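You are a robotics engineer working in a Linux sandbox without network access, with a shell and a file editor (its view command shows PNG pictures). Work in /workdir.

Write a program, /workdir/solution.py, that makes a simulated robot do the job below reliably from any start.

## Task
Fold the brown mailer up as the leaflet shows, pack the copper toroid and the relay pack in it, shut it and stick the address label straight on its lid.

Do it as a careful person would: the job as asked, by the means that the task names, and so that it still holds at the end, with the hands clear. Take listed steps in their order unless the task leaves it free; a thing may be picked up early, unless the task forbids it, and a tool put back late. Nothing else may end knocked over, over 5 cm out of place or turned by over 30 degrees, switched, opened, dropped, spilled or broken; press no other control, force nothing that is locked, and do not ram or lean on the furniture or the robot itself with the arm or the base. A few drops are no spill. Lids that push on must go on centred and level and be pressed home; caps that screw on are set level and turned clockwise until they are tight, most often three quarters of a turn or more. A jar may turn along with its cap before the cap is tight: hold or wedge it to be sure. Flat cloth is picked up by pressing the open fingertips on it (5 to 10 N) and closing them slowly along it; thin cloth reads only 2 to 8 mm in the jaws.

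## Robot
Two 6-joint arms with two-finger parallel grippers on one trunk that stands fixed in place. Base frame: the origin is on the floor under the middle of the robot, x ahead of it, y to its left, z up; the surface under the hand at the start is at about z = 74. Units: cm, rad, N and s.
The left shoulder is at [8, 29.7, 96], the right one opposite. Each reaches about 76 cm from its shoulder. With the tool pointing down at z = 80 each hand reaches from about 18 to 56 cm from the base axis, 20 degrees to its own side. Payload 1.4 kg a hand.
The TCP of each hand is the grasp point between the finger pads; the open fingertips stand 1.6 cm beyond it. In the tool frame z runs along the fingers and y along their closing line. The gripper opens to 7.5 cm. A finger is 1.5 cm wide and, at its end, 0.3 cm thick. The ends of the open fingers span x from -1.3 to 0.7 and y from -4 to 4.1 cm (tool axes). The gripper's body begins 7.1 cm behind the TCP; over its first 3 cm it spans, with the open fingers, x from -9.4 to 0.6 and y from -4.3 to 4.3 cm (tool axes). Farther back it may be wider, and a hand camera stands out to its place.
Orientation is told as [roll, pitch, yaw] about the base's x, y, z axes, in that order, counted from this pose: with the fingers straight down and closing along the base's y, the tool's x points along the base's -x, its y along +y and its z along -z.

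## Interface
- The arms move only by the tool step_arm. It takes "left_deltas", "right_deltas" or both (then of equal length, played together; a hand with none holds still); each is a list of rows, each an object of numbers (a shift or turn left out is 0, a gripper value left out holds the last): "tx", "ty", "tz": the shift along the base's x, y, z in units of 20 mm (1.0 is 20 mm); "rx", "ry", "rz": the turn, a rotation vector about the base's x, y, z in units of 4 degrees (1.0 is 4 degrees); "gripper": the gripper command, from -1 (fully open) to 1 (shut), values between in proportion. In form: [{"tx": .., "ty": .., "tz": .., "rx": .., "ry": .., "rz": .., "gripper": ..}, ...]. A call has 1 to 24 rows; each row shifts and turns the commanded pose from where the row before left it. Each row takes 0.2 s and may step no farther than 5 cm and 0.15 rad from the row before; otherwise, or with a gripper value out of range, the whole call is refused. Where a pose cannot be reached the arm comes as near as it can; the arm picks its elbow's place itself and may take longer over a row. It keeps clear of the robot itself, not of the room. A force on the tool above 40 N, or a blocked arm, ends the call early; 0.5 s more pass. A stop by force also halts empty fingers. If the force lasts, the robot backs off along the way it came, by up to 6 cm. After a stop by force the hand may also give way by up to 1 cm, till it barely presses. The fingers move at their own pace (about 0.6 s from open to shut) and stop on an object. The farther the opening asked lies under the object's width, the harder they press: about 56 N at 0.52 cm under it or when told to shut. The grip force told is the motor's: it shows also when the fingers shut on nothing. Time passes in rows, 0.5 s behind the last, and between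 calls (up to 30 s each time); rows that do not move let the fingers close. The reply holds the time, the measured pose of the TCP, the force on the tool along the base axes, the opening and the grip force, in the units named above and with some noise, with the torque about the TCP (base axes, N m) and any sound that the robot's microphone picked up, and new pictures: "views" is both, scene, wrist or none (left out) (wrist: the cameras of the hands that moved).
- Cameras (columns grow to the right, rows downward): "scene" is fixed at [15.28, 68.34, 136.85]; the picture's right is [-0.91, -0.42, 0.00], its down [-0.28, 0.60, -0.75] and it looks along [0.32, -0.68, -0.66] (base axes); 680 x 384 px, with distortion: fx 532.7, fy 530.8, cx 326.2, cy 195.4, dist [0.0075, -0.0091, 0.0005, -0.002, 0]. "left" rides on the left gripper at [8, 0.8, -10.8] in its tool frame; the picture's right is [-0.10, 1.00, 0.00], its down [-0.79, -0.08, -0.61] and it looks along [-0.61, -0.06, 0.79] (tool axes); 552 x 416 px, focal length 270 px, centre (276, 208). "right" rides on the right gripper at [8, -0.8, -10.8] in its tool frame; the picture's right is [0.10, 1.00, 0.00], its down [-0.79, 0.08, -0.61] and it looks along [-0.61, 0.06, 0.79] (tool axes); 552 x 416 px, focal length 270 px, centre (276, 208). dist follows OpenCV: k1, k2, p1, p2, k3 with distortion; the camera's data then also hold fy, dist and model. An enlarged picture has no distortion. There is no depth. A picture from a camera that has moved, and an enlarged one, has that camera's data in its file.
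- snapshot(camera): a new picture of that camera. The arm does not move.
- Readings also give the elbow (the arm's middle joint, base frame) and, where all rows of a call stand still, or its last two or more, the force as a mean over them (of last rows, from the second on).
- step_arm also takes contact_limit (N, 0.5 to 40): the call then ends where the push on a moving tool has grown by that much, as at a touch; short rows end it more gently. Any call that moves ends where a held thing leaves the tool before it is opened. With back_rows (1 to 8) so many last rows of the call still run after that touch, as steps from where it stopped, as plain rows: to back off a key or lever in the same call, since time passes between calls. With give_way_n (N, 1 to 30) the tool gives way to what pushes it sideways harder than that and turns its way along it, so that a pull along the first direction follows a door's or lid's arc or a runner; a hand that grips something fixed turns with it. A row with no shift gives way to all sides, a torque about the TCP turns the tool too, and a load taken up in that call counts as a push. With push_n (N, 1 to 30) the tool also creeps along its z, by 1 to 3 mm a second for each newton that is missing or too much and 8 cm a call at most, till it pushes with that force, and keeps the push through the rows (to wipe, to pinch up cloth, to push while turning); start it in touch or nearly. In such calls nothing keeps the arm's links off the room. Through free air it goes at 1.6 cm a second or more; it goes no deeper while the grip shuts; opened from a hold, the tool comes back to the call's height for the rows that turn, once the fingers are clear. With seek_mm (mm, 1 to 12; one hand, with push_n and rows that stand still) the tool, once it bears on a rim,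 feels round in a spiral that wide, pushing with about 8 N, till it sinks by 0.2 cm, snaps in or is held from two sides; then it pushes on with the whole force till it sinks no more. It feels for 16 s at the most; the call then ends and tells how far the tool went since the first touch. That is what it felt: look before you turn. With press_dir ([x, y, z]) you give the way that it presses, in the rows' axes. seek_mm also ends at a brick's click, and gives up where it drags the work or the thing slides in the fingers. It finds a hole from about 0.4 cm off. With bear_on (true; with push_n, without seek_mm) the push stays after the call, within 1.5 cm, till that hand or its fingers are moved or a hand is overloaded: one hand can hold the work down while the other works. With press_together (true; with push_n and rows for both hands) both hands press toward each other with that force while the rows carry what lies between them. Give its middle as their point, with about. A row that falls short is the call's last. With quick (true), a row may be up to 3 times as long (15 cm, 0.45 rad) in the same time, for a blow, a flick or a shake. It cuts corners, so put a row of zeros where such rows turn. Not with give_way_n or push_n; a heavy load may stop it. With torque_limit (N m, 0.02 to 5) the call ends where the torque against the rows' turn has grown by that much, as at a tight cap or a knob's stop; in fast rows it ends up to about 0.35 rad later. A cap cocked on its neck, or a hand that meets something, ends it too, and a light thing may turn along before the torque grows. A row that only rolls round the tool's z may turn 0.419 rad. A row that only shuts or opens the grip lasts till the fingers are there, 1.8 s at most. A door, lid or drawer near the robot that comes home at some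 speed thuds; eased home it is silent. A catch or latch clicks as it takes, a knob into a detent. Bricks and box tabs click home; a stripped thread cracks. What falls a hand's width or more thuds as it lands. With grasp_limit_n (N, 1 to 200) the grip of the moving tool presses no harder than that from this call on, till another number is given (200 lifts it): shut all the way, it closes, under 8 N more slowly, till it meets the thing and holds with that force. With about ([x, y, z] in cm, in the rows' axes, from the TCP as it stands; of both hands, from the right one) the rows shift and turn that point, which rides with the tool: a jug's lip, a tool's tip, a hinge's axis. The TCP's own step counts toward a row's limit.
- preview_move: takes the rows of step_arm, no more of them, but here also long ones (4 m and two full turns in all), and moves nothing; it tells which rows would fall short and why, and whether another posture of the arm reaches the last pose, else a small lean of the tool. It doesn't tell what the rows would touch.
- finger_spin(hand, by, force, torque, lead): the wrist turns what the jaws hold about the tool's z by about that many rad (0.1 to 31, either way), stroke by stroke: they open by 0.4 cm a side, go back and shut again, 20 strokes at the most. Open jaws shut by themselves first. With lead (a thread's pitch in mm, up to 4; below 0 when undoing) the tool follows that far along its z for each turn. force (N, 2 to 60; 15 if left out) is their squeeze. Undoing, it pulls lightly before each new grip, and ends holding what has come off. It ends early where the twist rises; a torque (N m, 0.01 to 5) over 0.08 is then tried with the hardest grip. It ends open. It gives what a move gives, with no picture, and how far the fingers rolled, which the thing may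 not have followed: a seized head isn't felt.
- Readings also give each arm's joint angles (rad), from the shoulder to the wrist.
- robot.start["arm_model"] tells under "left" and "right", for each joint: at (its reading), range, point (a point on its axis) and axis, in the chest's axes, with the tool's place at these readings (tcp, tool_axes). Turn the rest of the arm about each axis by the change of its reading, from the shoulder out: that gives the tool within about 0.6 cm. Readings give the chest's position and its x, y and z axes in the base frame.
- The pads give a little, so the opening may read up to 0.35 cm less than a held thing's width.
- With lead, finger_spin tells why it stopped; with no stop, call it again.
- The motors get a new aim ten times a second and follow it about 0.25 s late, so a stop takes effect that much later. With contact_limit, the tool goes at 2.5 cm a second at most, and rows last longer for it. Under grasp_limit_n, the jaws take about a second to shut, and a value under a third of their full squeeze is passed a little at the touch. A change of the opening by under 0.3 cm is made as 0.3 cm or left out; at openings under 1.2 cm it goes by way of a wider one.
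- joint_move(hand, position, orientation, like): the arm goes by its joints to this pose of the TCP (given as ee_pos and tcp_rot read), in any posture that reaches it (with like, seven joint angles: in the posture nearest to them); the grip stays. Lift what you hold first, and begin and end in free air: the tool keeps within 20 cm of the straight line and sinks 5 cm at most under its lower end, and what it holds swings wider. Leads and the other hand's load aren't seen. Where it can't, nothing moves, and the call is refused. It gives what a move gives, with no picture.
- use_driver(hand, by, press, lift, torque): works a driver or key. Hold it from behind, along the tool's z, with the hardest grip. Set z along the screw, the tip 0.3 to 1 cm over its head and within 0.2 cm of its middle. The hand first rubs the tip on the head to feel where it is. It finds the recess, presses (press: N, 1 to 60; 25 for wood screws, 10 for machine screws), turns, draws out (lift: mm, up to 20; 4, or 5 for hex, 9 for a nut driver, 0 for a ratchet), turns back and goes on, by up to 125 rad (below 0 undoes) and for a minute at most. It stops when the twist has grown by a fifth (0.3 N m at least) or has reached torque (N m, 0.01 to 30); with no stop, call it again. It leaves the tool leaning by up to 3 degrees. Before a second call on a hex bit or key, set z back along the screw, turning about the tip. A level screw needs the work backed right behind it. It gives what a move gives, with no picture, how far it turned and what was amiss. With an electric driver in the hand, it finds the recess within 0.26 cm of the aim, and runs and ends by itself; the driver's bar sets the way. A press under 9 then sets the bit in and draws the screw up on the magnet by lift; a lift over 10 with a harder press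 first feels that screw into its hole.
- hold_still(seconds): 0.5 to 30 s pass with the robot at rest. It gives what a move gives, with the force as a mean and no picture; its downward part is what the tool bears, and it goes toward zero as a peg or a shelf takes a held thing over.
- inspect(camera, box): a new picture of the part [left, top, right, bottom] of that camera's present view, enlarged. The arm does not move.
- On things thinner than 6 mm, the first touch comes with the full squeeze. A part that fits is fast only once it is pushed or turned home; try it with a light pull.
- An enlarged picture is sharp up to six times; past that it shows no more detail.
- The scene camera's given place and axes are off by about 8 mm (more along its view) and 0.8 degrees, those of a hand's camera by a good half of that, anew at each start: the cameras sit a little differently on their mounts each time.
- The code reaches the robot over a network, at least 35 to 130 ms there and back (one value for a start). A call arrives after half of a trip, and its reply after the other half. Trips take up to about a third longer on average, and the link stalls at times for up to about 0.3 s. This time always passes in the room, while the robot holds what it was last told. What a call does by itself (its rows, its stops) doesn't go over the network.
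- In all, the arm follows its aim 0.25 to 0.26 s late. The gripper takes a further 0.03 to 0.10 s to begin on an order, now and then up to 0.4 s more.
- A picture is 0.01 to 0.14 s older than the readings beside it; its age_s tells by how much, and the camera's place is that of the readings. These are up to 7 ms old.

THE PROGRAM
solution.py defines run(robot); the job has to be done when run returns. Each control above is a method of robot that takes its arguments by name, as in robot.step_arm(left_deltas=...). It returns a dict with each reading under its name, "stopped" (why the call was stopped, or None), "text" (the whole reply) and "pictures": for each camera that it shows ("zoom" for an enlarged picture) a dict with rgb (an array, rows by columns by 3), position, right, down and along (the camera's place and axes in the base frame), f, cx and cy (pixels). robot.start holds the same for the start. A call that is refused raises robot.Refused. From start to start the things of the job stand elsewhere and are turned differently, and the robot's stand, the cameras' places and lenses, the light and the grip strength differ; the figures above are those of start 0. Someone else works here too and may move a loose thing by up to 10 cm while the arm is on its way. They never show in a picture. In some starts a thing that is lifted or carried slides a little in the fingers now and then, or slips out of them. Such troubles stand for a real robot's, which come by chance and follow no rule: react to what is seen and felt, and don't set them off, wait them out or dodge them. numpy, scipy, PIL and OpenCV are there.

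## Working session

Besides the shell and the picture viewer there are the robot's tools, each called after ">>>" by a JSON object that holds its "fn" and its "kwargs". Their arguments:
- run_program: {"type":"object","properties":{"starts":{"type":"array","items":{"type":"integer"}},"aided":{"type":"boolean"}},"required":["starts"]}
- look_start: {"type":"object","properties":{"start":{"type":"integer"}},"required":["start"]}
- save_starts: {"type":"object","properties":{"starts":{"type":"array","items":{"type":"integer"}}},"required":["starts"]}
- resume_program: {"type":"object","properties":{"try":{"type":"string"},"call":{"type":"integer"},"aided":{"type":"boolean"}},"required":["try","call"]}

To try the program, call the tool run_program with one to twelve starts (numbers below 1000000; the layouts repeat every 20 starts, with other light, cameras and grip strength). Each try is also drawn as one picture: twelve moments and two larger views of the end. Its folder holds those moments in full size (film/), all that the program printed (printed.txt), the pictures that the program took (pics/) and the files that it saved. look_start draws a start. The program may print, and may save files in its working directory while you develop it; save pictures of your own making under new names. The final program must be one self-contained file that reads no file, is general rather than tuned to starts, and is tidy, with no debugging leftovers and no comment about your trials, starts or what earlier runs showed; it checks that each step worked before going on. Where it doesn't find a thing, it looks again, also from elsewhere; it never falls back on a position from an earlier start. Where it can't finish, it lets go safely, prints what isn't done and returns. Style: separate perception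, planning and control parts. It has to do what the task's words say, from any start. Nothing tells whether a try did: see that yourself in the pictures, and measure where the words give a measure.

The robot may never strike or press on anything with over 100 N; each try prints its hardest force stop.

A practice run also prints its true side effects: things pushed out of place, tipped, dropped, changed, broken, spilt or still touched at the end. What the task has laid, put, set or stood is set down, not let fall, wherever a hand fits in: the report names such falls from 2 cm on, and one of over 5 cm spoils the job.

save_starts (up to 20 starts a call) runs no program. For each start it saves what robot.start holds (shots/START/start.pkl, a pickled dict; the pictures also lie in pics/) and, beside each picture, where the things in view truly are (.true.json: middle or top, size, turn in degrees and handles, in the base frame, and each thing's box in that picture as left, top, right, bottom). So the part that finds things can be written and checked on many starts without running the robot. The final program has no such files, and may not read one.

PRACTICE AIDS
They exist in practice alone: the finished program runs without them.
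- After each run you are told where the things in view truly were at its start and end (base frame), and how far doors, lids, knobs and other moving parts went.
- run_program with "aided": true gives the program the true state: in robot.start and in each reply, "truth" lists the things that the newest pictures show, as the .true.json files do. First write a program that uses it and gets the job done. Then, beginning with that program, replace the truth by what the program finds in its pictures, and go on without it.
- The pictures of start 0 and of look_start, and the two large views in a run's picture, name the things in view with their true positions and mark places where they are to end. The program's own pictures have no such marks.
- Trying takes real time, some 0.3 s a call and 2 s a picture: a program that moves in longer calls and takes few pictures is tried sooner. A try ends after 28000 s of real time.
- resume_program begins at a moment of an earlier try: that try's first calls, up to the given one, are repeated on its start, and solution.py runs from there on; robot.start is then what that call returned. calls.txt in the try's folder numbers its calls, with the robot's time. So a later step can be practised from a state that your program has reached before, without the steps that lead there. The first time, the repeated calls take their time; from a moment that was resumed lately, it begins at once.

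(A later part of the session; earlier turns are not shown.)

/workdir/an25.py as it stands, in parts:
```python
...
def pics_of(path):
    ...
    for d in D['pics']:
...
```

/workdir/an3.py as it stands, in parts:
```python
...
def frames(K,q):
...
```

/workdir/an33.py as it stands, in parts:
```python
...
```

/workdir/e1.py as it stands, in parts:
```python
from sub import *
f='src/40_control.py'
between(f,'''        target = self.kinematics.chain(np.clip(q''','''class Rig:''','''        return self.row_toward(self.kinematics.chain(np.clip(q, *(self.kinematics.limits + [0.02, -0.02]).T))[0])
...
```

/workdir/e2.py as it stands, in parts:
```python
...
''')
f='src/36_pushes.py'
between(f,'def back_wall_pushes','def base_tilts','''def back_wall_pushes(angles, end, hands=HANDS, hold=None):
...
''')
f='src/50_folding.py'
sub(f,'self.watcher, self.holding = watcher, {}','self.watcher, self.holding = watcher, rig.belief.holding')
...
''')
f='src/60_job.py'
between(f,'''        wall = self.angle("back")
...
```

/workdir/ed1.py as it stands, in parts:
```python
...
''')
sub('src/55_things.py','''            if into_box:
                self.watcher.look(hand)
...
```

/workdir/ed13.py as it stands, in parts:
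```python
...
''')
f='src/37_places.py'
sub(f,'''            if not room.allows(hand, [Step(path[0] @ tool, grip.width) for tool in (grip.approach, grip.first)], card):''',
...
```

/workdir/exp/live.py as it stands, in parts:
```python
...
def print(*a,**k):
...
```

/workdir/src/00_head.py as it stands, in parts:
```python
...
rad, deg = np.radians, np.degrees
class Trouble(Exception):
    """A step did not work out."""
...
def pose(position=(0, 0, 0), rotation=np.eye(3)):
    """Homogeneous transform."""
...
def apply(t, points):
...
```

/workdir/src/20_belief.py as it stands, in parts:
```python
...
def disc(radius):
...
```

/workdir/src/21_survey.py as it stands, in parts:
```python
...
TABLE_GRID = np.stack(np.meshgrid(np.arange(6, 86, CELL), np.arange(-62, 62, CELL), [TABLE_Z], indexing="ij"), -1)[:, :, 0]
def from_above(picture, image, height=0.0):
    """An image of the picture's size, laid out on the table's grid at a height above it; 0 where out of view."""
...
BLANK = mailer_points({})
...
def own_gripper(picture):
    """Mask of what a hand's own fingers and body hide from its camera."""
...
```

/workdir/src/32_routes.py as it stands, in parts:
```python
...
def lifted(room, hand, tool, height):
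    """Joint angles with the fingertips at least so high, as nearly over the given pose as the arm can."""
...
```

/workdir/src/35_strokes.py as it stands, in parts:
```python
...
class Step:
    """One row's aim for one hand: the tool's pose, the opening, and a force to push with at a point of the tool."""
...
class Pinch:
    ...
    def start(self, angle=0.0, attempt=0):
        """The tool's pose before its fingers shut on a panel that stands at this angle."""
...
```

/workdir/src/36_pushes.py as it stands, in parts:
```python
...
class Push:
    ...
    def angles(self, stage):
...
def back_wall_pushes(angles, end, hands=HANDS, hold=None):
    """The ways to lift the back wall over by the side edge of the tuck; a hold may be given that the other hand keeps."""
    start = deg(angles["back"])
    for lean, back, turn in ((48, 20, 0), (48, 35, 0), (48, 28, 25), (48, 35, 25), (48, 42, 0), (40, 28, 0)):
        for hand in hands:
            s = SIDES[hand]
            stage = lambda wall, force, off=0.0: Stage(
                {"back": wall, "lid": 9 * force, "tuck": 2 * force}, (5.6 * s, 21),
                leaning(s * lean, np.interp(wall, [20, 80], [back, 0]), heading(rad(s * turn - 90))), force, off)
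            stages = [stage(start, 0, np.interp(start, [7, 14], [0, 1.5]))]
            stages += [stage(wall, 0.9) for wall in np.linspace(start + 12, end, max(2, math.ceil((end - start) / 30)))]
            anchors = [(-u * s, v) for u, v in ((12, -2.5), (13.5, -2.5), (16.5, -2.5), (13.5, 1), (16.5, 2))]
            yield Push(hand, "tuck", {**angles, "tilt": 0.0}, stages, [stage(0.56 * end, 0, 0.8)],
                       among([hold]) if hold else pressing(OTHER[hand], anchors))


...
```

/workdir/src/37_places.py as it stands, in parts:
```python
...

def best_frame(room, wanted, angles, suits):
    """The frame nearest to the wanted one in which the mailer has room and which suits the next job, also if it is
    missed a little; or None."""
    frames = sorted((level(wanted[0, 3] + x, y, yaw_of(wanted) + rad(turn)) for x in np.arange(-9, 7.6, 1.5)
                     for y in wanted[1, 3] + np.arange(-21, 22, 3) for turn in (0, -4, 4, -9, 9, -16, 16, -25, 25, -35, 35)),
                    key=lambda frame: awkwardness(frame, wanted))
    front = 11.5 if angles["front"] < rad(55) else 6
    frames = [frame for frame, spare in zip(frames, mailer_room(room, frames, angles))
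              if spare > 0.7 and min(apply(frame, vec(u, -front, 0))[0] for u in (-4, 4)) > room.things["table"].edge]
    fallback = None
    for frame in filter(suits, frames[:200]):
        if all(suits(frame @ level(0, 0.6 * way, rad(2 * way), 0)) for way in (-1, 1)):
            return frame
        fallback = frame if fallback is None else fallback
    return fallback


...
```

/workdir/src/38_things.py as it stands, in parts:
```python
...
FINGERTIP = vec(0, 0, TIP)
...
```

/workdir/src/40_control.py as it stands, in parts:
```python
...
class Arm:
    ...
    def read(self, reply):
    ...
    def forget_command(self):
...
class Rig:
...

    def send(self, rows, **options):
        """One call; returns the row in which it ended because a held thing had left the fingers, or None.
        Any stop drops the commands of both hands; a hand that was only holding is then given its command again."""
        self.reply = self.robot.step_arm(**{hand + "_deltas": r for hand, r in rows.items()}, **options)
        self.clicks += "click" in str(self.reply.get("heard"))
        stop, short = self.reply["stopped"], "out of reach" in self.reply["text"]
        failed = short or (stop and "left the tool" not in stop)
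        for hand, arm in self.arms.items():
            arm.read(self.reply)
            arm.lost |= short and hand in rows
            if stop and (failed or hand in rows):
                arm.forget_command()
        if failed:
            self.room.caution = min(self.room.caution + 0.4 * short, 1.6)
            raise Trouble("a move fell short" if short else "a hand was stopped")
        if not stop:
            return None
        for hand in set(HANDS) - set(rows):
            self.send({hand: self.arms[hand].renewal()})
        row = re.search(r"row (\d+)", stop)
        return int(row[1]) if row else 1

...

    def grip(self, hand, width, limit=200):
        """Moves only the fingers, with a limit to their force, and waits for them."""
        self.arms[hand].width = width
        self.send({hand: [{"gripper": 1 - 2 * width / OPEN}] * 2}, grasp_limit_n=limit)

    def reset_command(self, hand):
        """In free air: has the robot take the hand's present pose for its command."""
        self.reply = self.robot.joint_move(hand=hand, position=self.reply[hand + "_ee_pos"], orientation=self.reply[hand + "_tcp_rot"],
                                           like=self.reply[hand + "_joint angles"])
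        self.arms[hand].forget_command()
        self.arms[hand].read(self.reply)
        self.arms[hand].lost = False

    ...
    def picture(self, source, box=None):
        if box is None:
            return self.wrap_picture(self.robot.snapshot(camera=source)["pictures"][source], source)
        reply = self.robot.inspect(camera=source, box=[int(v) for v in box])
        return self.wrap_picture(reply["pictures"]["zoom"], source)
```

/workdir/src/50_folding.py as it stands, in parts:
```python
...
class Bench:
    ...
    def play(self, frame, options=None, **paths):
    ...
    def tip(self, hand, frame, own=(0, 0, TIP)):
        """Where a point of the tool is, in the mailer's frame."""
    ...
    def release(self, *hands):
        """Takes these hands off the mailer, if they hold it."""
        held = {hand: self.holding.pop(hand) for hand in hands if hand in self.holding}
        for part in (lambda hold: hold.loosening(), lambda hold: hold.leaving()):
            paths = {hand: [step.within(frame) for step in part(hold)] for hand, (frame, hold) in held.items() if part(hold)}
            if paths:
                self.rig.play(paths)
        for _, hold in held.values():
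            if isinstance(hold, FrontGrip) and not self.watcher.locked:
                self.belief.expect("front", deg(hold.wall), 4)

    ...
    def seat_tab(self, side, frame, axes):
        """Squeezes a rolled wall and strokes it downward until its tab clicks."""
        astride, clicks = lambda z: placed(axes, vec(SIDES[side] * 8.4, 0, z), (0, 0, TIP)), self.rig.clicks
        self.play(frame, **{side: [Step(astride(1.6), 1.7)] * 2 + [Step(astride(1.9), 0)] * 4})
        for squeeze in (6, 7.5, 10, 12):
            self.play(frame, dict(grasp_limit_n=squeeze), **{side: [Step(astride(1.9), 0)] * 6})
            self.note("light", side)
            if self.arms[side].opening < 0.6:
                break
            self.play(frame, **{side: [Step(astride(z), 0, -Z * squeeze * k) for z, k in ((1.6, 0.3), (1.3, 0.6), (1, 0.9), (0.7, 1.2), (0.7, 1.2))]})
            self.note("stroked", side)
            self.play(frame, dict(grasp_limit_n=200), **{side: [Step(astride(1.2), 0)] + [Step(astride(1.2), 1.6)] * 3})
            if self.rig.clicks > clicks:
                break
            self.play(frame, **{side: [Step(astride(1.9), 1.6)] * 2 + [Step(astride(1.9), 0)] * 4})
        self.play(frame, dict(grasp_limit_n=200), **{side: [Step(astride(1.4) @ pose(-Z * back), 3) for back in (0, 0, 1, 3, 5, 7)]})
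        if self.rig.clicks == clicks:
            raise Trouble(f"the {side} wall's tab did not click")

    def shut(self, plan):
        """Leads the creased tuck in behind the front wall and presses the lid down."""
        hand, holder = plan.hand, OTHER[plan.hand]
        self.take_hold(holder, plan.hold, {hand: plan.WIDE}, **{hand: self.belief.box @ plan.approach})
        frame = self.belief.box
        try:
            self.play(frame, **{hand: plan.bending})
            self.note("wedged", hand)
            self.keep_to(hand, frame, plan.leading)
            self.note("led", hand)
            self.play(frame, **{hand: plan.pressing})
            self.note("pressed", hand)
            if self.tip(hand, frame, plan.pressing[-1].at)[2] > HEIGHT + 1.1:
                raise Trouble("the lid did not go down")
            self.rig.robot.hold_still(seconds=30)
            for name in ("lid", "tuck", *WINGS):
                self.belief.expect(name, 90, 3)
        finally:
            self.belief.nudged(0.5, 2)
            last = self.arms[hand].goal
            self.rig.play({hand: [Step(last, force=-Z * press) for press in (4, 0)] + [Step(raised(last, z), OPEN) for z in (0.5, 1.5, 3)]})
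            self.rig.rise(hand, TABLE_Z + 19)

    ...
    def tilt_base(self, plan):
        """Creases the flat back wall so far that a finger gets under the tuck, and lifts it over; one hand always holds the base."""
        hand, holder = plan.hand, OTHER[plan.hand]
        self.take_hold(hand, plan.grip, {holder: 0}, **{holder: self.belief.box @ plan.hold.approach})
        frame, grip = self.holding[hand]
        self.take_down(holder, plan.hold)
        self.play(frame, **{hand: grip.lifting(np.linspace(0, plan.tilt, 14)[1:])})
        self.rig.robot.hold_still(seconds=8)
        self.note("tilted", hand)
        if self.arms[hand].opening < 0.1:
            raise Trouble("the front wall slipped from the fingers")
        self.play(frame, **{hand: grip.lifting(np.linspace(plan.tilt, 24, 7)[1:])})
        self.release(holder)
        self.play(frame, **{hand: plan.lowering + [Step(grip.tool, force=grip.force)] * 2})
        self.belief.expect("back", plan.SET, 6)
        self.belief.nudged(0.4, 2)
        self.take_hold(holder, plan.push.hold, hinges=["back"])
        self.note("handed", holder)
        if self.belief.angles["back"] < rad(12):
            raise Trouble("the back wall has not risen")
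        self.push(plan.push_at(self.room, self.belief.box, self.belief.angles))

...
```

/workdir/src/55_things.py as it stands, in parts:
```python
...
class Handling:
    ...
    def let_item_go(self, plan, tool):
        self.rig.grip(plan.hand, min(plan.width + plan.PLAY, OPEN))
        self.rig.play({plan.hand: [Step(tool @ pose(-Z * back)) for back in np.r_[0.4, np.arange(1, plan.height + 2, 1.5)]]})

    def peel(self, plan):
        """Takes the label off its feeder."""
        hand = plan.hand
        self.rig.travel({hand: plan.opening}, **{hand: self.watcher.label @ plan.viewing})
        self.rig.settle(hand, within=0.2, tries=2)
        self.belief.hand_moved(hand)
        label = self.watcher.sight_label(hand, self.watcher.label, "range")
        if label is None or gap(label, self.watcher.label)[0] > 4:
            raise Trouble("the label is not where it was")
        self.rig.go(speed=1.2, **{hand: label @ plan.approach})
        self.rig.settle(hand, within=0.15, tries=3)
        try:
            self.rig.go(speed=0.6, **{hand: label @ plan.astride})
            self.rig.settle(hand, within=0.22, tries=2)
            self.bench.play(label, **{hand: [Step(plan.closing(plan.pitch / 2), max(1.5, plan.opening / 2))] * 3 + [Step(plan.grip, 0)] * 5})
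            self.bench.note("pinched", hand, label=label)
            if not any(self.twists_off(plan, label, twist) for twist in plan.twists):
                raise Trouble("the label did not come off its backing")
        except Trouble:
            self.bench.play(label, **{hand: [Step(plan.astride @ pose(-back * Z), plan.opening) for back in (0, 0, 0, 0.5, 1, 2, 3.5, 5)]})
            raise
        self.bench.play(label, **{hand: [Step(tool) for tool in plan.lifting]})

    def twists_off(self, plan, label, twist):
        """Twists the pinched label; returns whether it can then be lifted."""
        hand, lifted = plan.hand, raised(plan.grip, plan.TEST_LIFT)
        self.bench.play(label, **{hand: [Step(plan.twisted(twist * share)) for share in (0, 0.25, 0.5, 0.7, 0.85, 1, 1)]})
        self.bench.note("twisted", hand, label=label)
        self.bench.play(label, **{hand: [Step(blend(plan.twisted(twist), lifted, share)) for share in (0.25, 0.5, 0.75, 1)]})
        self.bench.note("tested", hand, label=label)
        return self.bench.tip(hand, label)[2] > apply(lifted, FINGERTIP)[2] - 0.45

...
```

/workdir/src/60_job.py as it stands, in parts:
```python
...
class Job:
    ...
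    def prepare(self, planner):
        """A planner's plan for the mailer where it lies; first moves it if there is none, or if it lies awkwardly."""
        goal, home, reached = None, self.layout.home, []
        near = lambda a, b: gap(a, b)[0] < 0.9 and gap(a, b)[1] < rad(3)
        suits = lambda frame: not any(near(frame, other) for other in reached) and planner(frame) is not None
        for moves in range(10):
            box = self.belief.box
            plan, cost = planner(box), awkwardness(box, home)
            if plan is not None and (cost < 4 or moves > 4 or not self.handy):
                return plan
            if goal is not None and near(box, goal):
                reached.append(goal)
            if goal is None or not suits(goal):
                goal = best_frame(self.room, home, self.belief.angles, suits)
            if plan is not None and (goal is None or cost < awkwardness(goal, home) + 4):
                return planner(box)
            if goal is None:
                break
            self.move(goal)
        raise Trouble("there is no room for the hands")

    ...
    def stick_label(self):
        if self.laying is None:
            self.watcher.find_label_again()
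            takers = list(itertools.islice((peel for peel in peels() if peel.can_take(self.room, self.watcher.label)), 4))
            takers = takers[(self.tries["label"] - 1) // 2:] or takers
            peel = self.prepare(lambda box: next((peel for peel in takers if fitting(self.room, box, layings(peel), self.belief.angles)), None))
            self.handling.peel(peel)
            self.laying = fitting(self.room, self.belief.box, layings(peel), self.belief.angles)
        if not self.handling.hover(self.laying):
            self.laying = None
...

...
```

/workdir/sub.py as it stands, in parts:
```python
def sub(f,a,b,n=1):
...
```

```bash
cd /workdir; cat > ed20.py <<'E'
from sub import *
sub('src/36_pushes.py','np.interp(start, [7, 14], [0, 1.5])','np.interp(start, [12, 19], [0.3, 1.5])')
sub('src/50_folding.py','if self.belief.angles["back"] < rad(12):','if self.belief.angles["back"] < rad(15):')
f='src/40_control.py'
sub(f,'''    def send(self, rows, **options):''','''    def call(self, control, **arguments):
        try:
            return getattr(self.robot, control)(**arguments)
        except self.robot.Refused as refusal:
            for arm in self.arms.values():
                arm.lost = True
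            raise Trouble(f"the robot refused: {refusal}") from refusal

    def send(self, rows, **options):''')
sub(f,'self.robot.step_arm(**{hand','self.call("step_arm", **{hand')
sub(f,'''    def grip(self, hand, width, limit=200):''','''    def withdraw(self, paths, **options):
        """Plays steps that take hands away from finished work; a stop on the way is no failure."""
        try:
            self.play(paths, **options)
        except Trouble:
            for hand in paths:
                self.reset_command(hand)

    def wait(self, seconds):
        self.call("hold_still", seconds=seconds)

    def grip(self, hand, width, limit=200):''')
sub(f,'''        self.reply = self.robot.joint_move(hand=hand, position=self.reply[hand + "_ee_pos"], orientation=self.reply[hand + "_tcp_rot"],
                                           like=self.reply[hand + "_joint angles"])
        self.arms[hand].forget_command()
        self.arms[hand].read(self.reply)
''','''        with contextlib.suppress(self.robot.Refused):
            self.reply = self.robot.joint_move(hand=hand, position=self.reply[hand + "_ee_pos"], orientation=self.reply[hand + "_tcp_rot"],
                                               like=self.reply[hand + "_joint angles"])
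        self.arms[hand].forget_command()
        self.arms[hand].read(self.reply)
''')
sub(f,'self.robot.snapshot(camera=source)','self.call("snapshot", camera=source)')
sub(f,'self.robot.inspect(camera=source, box','self.call("inspect", camera=source, box')
f='src/50_folding.py'
import re
s=open(f).read(); s=re.sub(r'self\.rig\.robot\.hold_still\(seconds=(\w+)\)',r'self.rig.wait(\1)',s); open(f,'w').write(s)
sub(f,'''        self.play(frame, dict(grasp_limit_n=200), **{side: [Step(astride(1.4) @ pose(-Z * back), 3) for back in (0, 0, 1, 3, 5, 7)]})
''','''        self.rig.withdraw({side: [Step(frame @ astride(1.4) @ pose(-Z * back), 3) for back in (0, 0, 1, 3, 5, 7)]}, grasp_limit_n=200)
''')
sub(f,'''            if paths:
                self.rig.play(paths)
''','''            if paths:
                self.rig.withdraw(paths)
''')
sub(f,'''            self.rig.play({hand: [Step(last, force=-Z * press) for press in (4, 0)]''','''            self.rig.withdraw({hand: [Step(last, force=-Z * press) for press in (4, 0)]''')
f='src/55_things.py'
sub(f,'self.rig.play({plan.hand: [Step(tool @ pose(-Z * back)) for back in np.r_','self.rig.withdraw({plan.hand: [Step(tool @ pose(-Z * back)) for back in np.r_')
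sub(f,'''            if not any(self.twists_off(plan, label, twist) for twist in plan.twists):''','''            pinched_at = self.bench.tip(hand, label)[2]
            if not any(self.height_after_twist(plan, label, twist) > pinched_at + 0.6 for twist in plan.twists):''')
sub(f,'''    def twists_off(self, plan, label, twist):
        """Twists the pinched label; returns whether it can then be lifted."""''','''    def height_after_twist(self, plan, label, twist):
        """Twists the pinched label and tries to lift it; returns the height that the fingertips get to."""''')
sub(f,'''[2] > apply(lifted, FINGERTIP)[2] - 0.45''','''[2]''')
f='src/60_job.py'
sub(f,'''takers[(self.tries["label"] - 1) // 2:] or takers''','''takers[self.tries["label"] - 1:] + takers[:self.tries["label"] - 1]''')
sub(f,'''goal = best_frame(self.room, home, self.belief.angles, suits)''','''goal = best_frame(self.room, home, self.belief.angles, suits, urgent=plan is None)''')
f='src/37_places.py'
sub(f,'''def best_frame(room, wanted, angles, suits):''','''def best_frame(room, wanted, angles, suits, urgent=False):''')
sub(f,'''missed a little; or None."""''','''missed a little; or None. An urgent search goes on to awkward frames."""''')
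sub(f,'''        fallback = frame if fallback is None else fallback
    return fallback
''','''        fallback = frame if fallback is None else fallback
    return next(filter(suits, frames[200:1200]), None) if urgent and fallback is None else fallback
''')
E
python3 ed20.py; grep -n "robot\." src/*.py | grep -v "^src/40"; cat exp/live.py | head -120
```

```text
src/45_watching.py:11:        self.scene = Picture(rig.robot.start["pictures"]["scene"], "scene")
src/45_watching.py:35:        view = self.scene if source == "scene" else self.rig.wrap_picture(self.rig.robot.start["pictures"][source], source)
import pickle,time,os,traceback
np.set_printoptions(precision=2,suppress=True,linewidth=200)
AL=lambda n:n.replace(' wall top',' top').replace(' lid wing',' wing').replace(' wall','').replace(' flap','')
AB=lambda n:''.join(w[0] for w in n.replace('wing','g').split()) if ' ' in n else n
FR=lambda f:None if f is None else np.r_[f[:2,3],deg(yaw_of(f))].round(1)
T0=time.time()
import builtins
def print(*a,**k):
    with open("out.txt","a") as f: builtins.print(*a,file=f)
class Spy:
    def __init__(s,robot,n=0): s.r=robot; s.n=n; s.start=robot.start; s.Refused=robot.Refused; s.truth={}; s.fresh={}; s.t=0; s.eat(robot.start)
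    def eat(s,r):
        s.fresh.update({t['name'].replace('brown mailer ',''):t for t in (r.get('truth') or [])}); s.truth.update(s.fresh); s.t=r.get('time',s.t)
    def __getattr__(s,name):
        def f(**k):
            s.n+=1; r=getattr(s.r,name)(**k)
            if name not in('snapshot','inspect'): s.fresh={}
            s.eat(r)
            if 'left_ee_pos' in r and name!='snapshot':
                open('log.txt','a').write('%d %.1f %s '%(s.n,r['time'],''.join(h[0]+str(len(k[h+'_deltas'])) for h in HANDS if h+'_deltas' in k) or name)+' | '.join('%s w%.2f f%s'%(r[h+'_ee_pos'],r[h+'_grip_width'],r[h+'_wrist_force']) for h in HANDS)+'\n')
            for l in r['text'].split('\n'):
                if name not in('inspect','snapshot') and l.strip() and not l.startswith(('time','left_','right_','chest','truth','picture','stops so far','left joints','right joints')): print('   [%d] %s'%(s.n,l[:110]))
            return r
        return f
def overlay(belief,p,name,polys=()):
    im=cv2.cvtColor(p.rgb,cv2.COLOR_RGB2BGR).copy(); poses=Model(belief.box,belief.angles).poses
    for c in [apply(t,c[3]) for t,c in zip(poses,PANELS.values())]+list(polys):
        cv2.polylines(im,[np.clip(p.project(c)*16,-1e5,1e5).astype('i4')],True,(0,255,0),1,cv2.LINE_AA,4)
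    cv2.imwrite(name+'.jpg',im)
def compare(w,tag):
    fr=w.rig.robot.fresh; T={AL(n):t['now'] for n,t in fr.items() if 'now' in t}; m=fr.get('brown mailer'); A=w.belief.angles; b=FR(w.belief.box)
    s='  %s[%d] box %s'%(tag,w.rig.robot.n,b)
    if m: s+=' err %s%s'%(np.r_[b[:2]-m['centre'][:2],(b[2]-m['yaw']+180)%360-180].round(1),' TILT %s'%m['tilt'] if m['tilt'] else '')
    if T: s+=' '+' '.join('%s=%d/%d%s'%(AB(n),T[n],deg(A[n]),'!!'*int(abs(T[n]-deg(A[n]))>5)) for n in HINGES if n in T and (abs(T[n]-deg(A[n]))>2.5 or (tag=='obs' and abs(T[n])>3 and n not in w.locked)))
    else: s+=' '+' '.join('%s=%d'%(AB(n),deg(A[n])) for n in HINGES if tag=='obs' and abs(A[n])>.05 and n not in w.locked)
    print(s,flush=True)
def keep(w,pics,before,tag,**more):
    n=w.rig.robot.n
    pickle.dump(dict(pics=[{k:v for k,v in p.__dict__.items() if k not in('smooth','warmth','colours')} for p in pics],mean=before.mean,cov=before.cov,truth=dict(w.rig.robot.fresh),**more),open('k%03d_%s.pkl'%(n,tag),'wb'))
    for p in pics: overlay(w.belief,p,'s%03d_%s_%s'%(n,tag,p.source))
def hook(cls,name):
    def deco(f):
        old=getattr(cls,name); setattr(cls,name,lambda s,*a,**k:f(old,s,*a,**k))
    return deco
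PICS=[]; PEEK=set()
@hook(Rig,'picture')
def _(old,s,*a):
    p=old(s,*a); PICS.append(p); return p
@hook(Watcher,'look')
def _(old,s,*hands,**k):
    PICS.clear(); b=s.belief.copy()
    try: old(s,*hands,**k)
    finally: compare(s,'look'); keep(s,PICS,b,'look')
@hook(Watcher,'observe')
def _(old,s,hinges=()):
    PICS.clear(); b=s.belief.copy(); old(s,hinges); compare(s,'obs'); keep(s,PICS,b,'obs',hinges=hinges,locked=set(s.locked))
@hook(Watcher,'survey')
def _(old,s):
    PICS.clear()
    try: old(s)
    finally: keep(s,PICS,s.belief,'survey')
    compare(s,'survey'); print('   edge',s.table.edge,'side',s.table.side,'label',FR(s.label),[(i.name,FR(f)) for i,f in s.places.items()])
@hook(Watcher,'sight_item')
def _(old,s,item,hand):
    PICS.clear(); r=old(s,item,hand); t=s.rig.robot.fresh.get(item.name,{}); print('  item',item.name,r,FR(s.places[item]),t.get('centre'),t.get('yaw')); keep(s,PICS,s.belief,'item'); return r
@hook(Watcher,'contents')
def _(old,s):
    PICS.clear(); r=old(s); fr=s.rig.robot.fresh; print('  contents',[i.name for i in r],[(apply(inv(s.belief.box),fr[i.name]['centre']),fr[i.name]['tilt']) for i in ITEMS if i.name in fr]); keep(s,PICS,s.belief,'contents'); return r
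@hook(Watcher,'sight_label')
def _(old,s,hand,frame,*a,**k):
    PICS.clear(); r=old(s,hand,frame,*a,**k); t=s.rig.robot.fresh.get('address label',{})
    print('  label',hand,None if r is None else np.r_[r[:3,3],deg(yaw_of(r))],t.get('centre'),t.get('yaw'),t.get('tilt')); keep(s,PICS,s.belief,'label',frame=frame)
    for p in PICS: overlay(s.belief,p,'s%03d_label_%s'%(s.rig.robot.n,p.source),[apply(frame if r is None else r,LABEL_HALF*np.array([[1,1,0],[1,-1,0],[-1,-1,0],[-1,1,0]]))])
    return r
def snap(w,tag):
    p=w.close_up('scene',apply(w.belief.box,np.array([(u,v,z) for u in(-16,16) for v in(-9,12) for z in(0,12)])))
    if p is not None: cv2.imwrite('s%03d_%s.jpg'%(w.rig.robot.n,tag.replace(' ','_')),p.rgb[...,::-1])
    return ' '.join('%s=%d'%(AB(AL(n)),t['now']) for n,t in w.rig.robot.fresh.items() if 'now' in t and abs(t['now'])>3 and AL(n) not in w.locked)
BOTH=set()
def note(s,tag,hand,**v):
    if tag in BOTH:
        PICS.clear(); ps=[s.rig.picture(h) for h in HANDS]; keep(s.watcher,ps,s.belief,tag,hand=hand)
    a=s.arms[hand]; B=inv(s.belief.box); r=s.rig.reply
    print('     %s[%d] %s tip %s w %.2f f %s'%(tag,s.rig.robot.n,hand[0],apply(B@a.tool,FINGERTIP).round(1),a.opening,r[hand+'_wrist_force']),' '.join('%s %s'%(k,np.round(x,1)) for k,x in v.items() if k!='label'),snap(s.watcher,tag) if tag in PEEK else '',flush=True)
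Bench.note=note
@hook(Bench,'back_off')
def _(old,s):
    print('     trouble:',snap(s.watcher,'trouble'),[l.name for l in traceback.extract_tb(__import__('sys').exc_info()[2])][1:]); old(s)
@hook(Job,'move')
def _(old,s,goal):
    print('  move',FR(s.belief.box),'->',FR(goal)); old(s,goal)
def save(job,name):
    rig,w=job.rig,job.watcher
    pickle.dump(dict(n=rig.robot.n,start={k:v for k,v in rig.robot.start.items()},mean=job.belief.mean,cov=job.belief.cov,reply={k:v for k,v in rig.reply.items() if k!='pictures'},
      arms={h:{k:v for k,v in a.__dict__.items() if k not in('belief','kinematics')} for h,a in rig.arms.items()},table=w.table.__dict__,places={i.name:f for i,f in w.places.items()},label=w.label,locked=w.locked,
      job={k:v for k,v in job.__dict__.items() if k not in('rig','belief','room','watcher','bench','handling','peel','laying','layout')},layout=job.layout and job.layout.__dict__),open(name,'wb'))
def restore(robot,path):
    st=pickle.load(open(path,'rb')); spy=Spy(robot,st['n']); spy.start=st['start']; job=Job(spy); w=job.watcher
    job.belief.mean,job.belief.cov=st['mean'],st['cov']; job.rig.reply=st['reply']; job.__dict__.update(st['job'])
    if st.get('layout'): job.layout=Layout.__new__(Layout); job.layout.verdicts={}; job.layout.__dict__.update(st['layout'])
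    for h,a in job.rig.arms.items(): a.__dict__.update(st['arms'][h])
    tb=Table.__new__(Table); tb.__dict__.update(st['table']); tb.__dict__.setdefault('side',min(-58,st['label'][1,3]-24)); job.room.things['table']=tb; w.note_label(st['label']); w.locked=st['locked']
    for i in ITEMS:
        if i.name in st['places']: w.note_item(i,st['places'][i.name])
    return job
CMD={h:[] for h in HANDS}
@hook(Arm,'row')
def _(old,s,*a,**k):
    r=old(s,*a,**k); CMD[s.hand].append((s.command,s.width)); return r
@hook(Rig,'send')
def _(old,s,rows,**k):
    try: return old(s,rows,**k)
    finally:
        for h,c in CMD.items():
            if c:
                P=s.room.postures(h,[x[0] for x in c],[x[1] for x in c]); lee=(s.room.BEAM.distance(P.centres)-P.radii).min(-1)
                if lee.min()<1.5 or 'out of reach' in s.reply['text']:
                    pickle.dump((s.robot.n,h,c[:],lee,[l for l in s.reply['text'].split('\n') if 'out of reach' in l]),open('beam.pkl','ab'))
            c.clear()
STOP=[]; CAP=[3000]
```

```bash
cd /workdir; cat > an95.py <<'E'
__name__='x'
exec(open('an93.py').read())
ims=[]
for s in (160,170):
    f=glob.glob('runs/139_start%d/k*_survey.pkl'%s)[0]
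    P,B,T=pics_of(f); P=[p for p in P if p.source!='scene'][-6:]
    ims+= [p.rgb[...,::-1] for p in P]
    print(T.get('leaflet'))
cv2.imwrite('v/a.jpg',np.vstack([np.hstack(ims[i:i+3]) for i in range(0,12,3)]))
E
python3 an95.py; sed -n '/^class Colours/,/^class /p' src/*.py | head -60
```

```text
{'name': 'leaflet', 'centre': [65.3, 13.5, 87.3], 'size': [42.0, 19.3, 26.5], 'yaw': -87.0, 'tilt': 0, 'foot_top_z': [74.0, 100.5]}
None
class Colours:
    """Masks of a picture's colours, judged against the pale table."""

    def __init__(self, picture):
        rgb = picture.smooth
        bright = rgb.max(2)
        pale = (picture.warmth < 0.3) & (bright > 0.6 * np.percentile(bright, 95))
        ground = np.median(rgb[pale], 0) if pale.mean() > 0.02 else np.percentile(bright, 95) * vec(1, 0.95, 0.87)
        red, green, blue = np.moveaxis(rgb / ground, -1, 0)
        self.light = green
        self.dark = np.maximum(red, blue) < 0.42
        self.pale = (np.abs(np.log(blue / red)) < 0.2) & (green > 0.55)
        sleeve = picture.covered() & (blue > 0.75 * red)
        self.hidden = cv2.dilate(np.uint8((bright < 85) & (blue > 0.66 * red) | sleeve), np.ones((5, 5)))
        self.pale &= ~sleeve
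        self.card = (blue < 0.75 * red) & (red < 1.4 * green) & (red > green) & (red > 0.45)
        self.brown = (blue < 0.66 * red) & (red < 1.6 * green)
        self.copper = (red > 1.55 * green) & (blue < 0.8 * green + 0.04) & (red > 0.25)
        self.purple = (red > 1.12 * green + 0.03) & (blue > 1.1 * green + 0.03)


def sample(image, pixels, border=0.0):
    pixels = pixels.astype(np.float32)
    return cv2.remap(image, pixels[..., 0], pixels[..., 1], cv2.INTER_LINEAR, borderValue=[border] * 3)


def twisted(t, twist):
    """A pose shifted, and turned about its own origin, along the base's axes."""
    return pose(t[:3, 3] + twist[:3], rot(twist[3:]) @ t[:3, :3])


def gravity_torques(tool, points, axes):
    """Rough torque (N m) that the links' weight puts on each joint."""
    centres = [points[0], (points[1] + points[2]) / 2, (points[2] + points[3]) / 2, points[4], points[5],
               apply(tool, [-4.4, 0, -10])]
    weights = vec(0, 1.4, 1.0, 0.45, 0.4, 0.7) * 0.0981
    return vec(*[np.cross(weights[j:] @ (np.array(centres[j:]) - points[j]), -Z) @ axes[j] for j in range(6)])


def error_basis(kinematics, q, drive):
    """Twists of the true tool against the read one, a column for each unknown of unit variance:
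    joint offsets, the tool's seat, sag, play (drive: each joint's last direction) and the arm's footing."""
    tool, points, axes = kinematics.chain(q)
    joints = np.vstack([np.cross(axes, tool[:3, 3] - points).T, axes.T]) * rad(1)
    seat = np.kron(np.diag([0.4, rad(1.5)]), tool[:3, :3])
    sag = joints * gravity_torques(tool, points, axes) * vec(0, 0.1, 0.1, 1, 1, 0)
    shift = np.eye(6, 3) * 0.3
    lean = np.vstack([np.cross(np.eye(3), tool[:3, 3] - points[0]).T, np.eye(3)]) * rad(0.6)
    return np.hstack([joints * 1.5, seat, sag[:, 1:5], joints * drive * 0.15, shift, lean])


class Belief:
```

View /workdir/v/a.jpg

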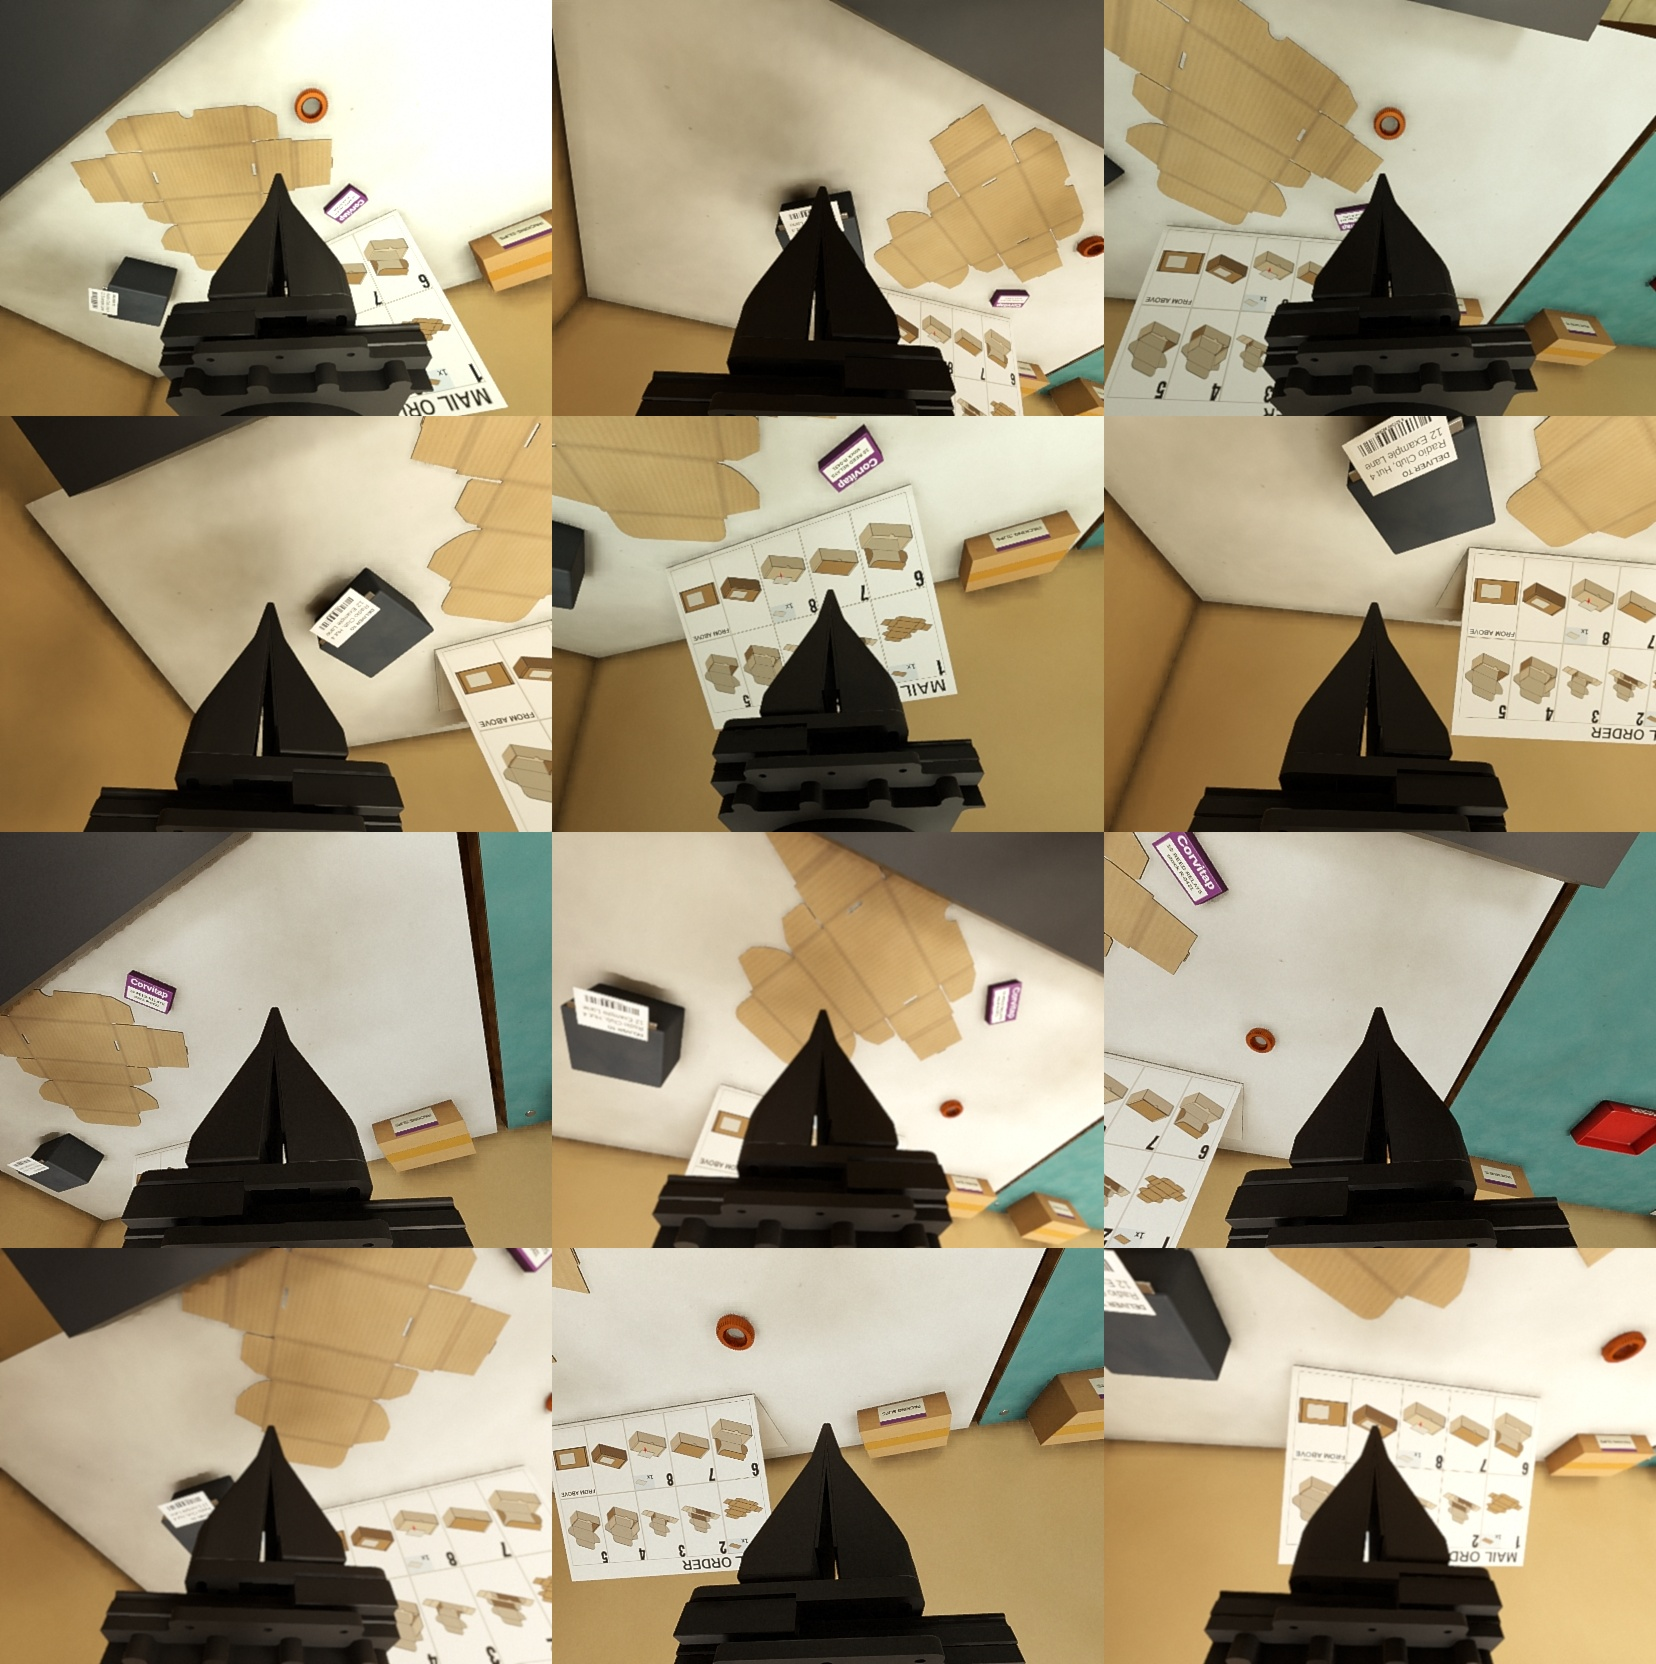

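```bash
cd /workdir; cat > an96.py <<'E'
__name__='x'
exec(open('an93.py').read())
import re
fs={}
for f in sorted(glob.glob('runs/13[0-9]_*/k*_survey.pkl')): fs[int(re.search(r'start(\d+)',f)[1])]=f
print(sorted(fs))
def maps(P,B):
    away = cKDTree(apply(B.box, BLANK)).query(TABLE_GRID, distance_upper_bound=5)[0]
    sums=np.zeros((3,*away.shape))
    for p in P:
        c=p.colours; clear=cv2.erode(np.uint8(~own_gripper(p)),disc(4))
        shade=cv2.GaussianBlur(np.log(c.light),(0,0),0.7)
        line=cv2.morphologyEx(shade,cv2.MORPH_BLACKHAT,disc(3))
        line=cv2.dilate(np.clip(line/0.15,0,1),disc(1))
        sums+=[from_above(p,im*clear) for im in (line,c.brown|c.card,1)]
    return sums[0]/(sums[2]+.3),sums[1]/(sums[2]+.3),sums[2]
if 1:
  ims=[]
  for s in (160,170,164,179,169,172,161,163):
    P,B,T=pics_of(fs[s]); P=[p for p in P if p.source!='scene'][-6:]
    a,b,n=maps(P,B); im=np.dstack([n/12,b,a])[70:][::-1,::-1]
    ims.append(cv2.resize(np.uint8(np.clip(im,0,1)*255),None,fx=3,fy=3,interpolation=0))
  cv2.imwrite('v/a.jpg',np.vstack([np.hstack(ims[i:i+2]) for i in range(0,8,2)]))
E
python3 an96.py; grep -l leaflet shots/*/pics/*.true.json | wc -l
```

```text
[43, 45, 49, 54, 55, 58, 60, 61, 62, 63, 64, 65, 66, 67, 70, 71, 72, 74, 75, 76, 78, 79, 80, 81, 83, 84, 85, 86, 87, 91, 94, 95, 97, 99, 100, 101, 103, 104, 105, 106, 107, 111, 113, 114, 115, 117, 120, 121, 123, 124, 125, 126, 127, 131, 133, 134, 135, 137, 154, 160, 161, 162, 163, 164, 165, 166, 168, 169, 170, 172, 179]
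0
```

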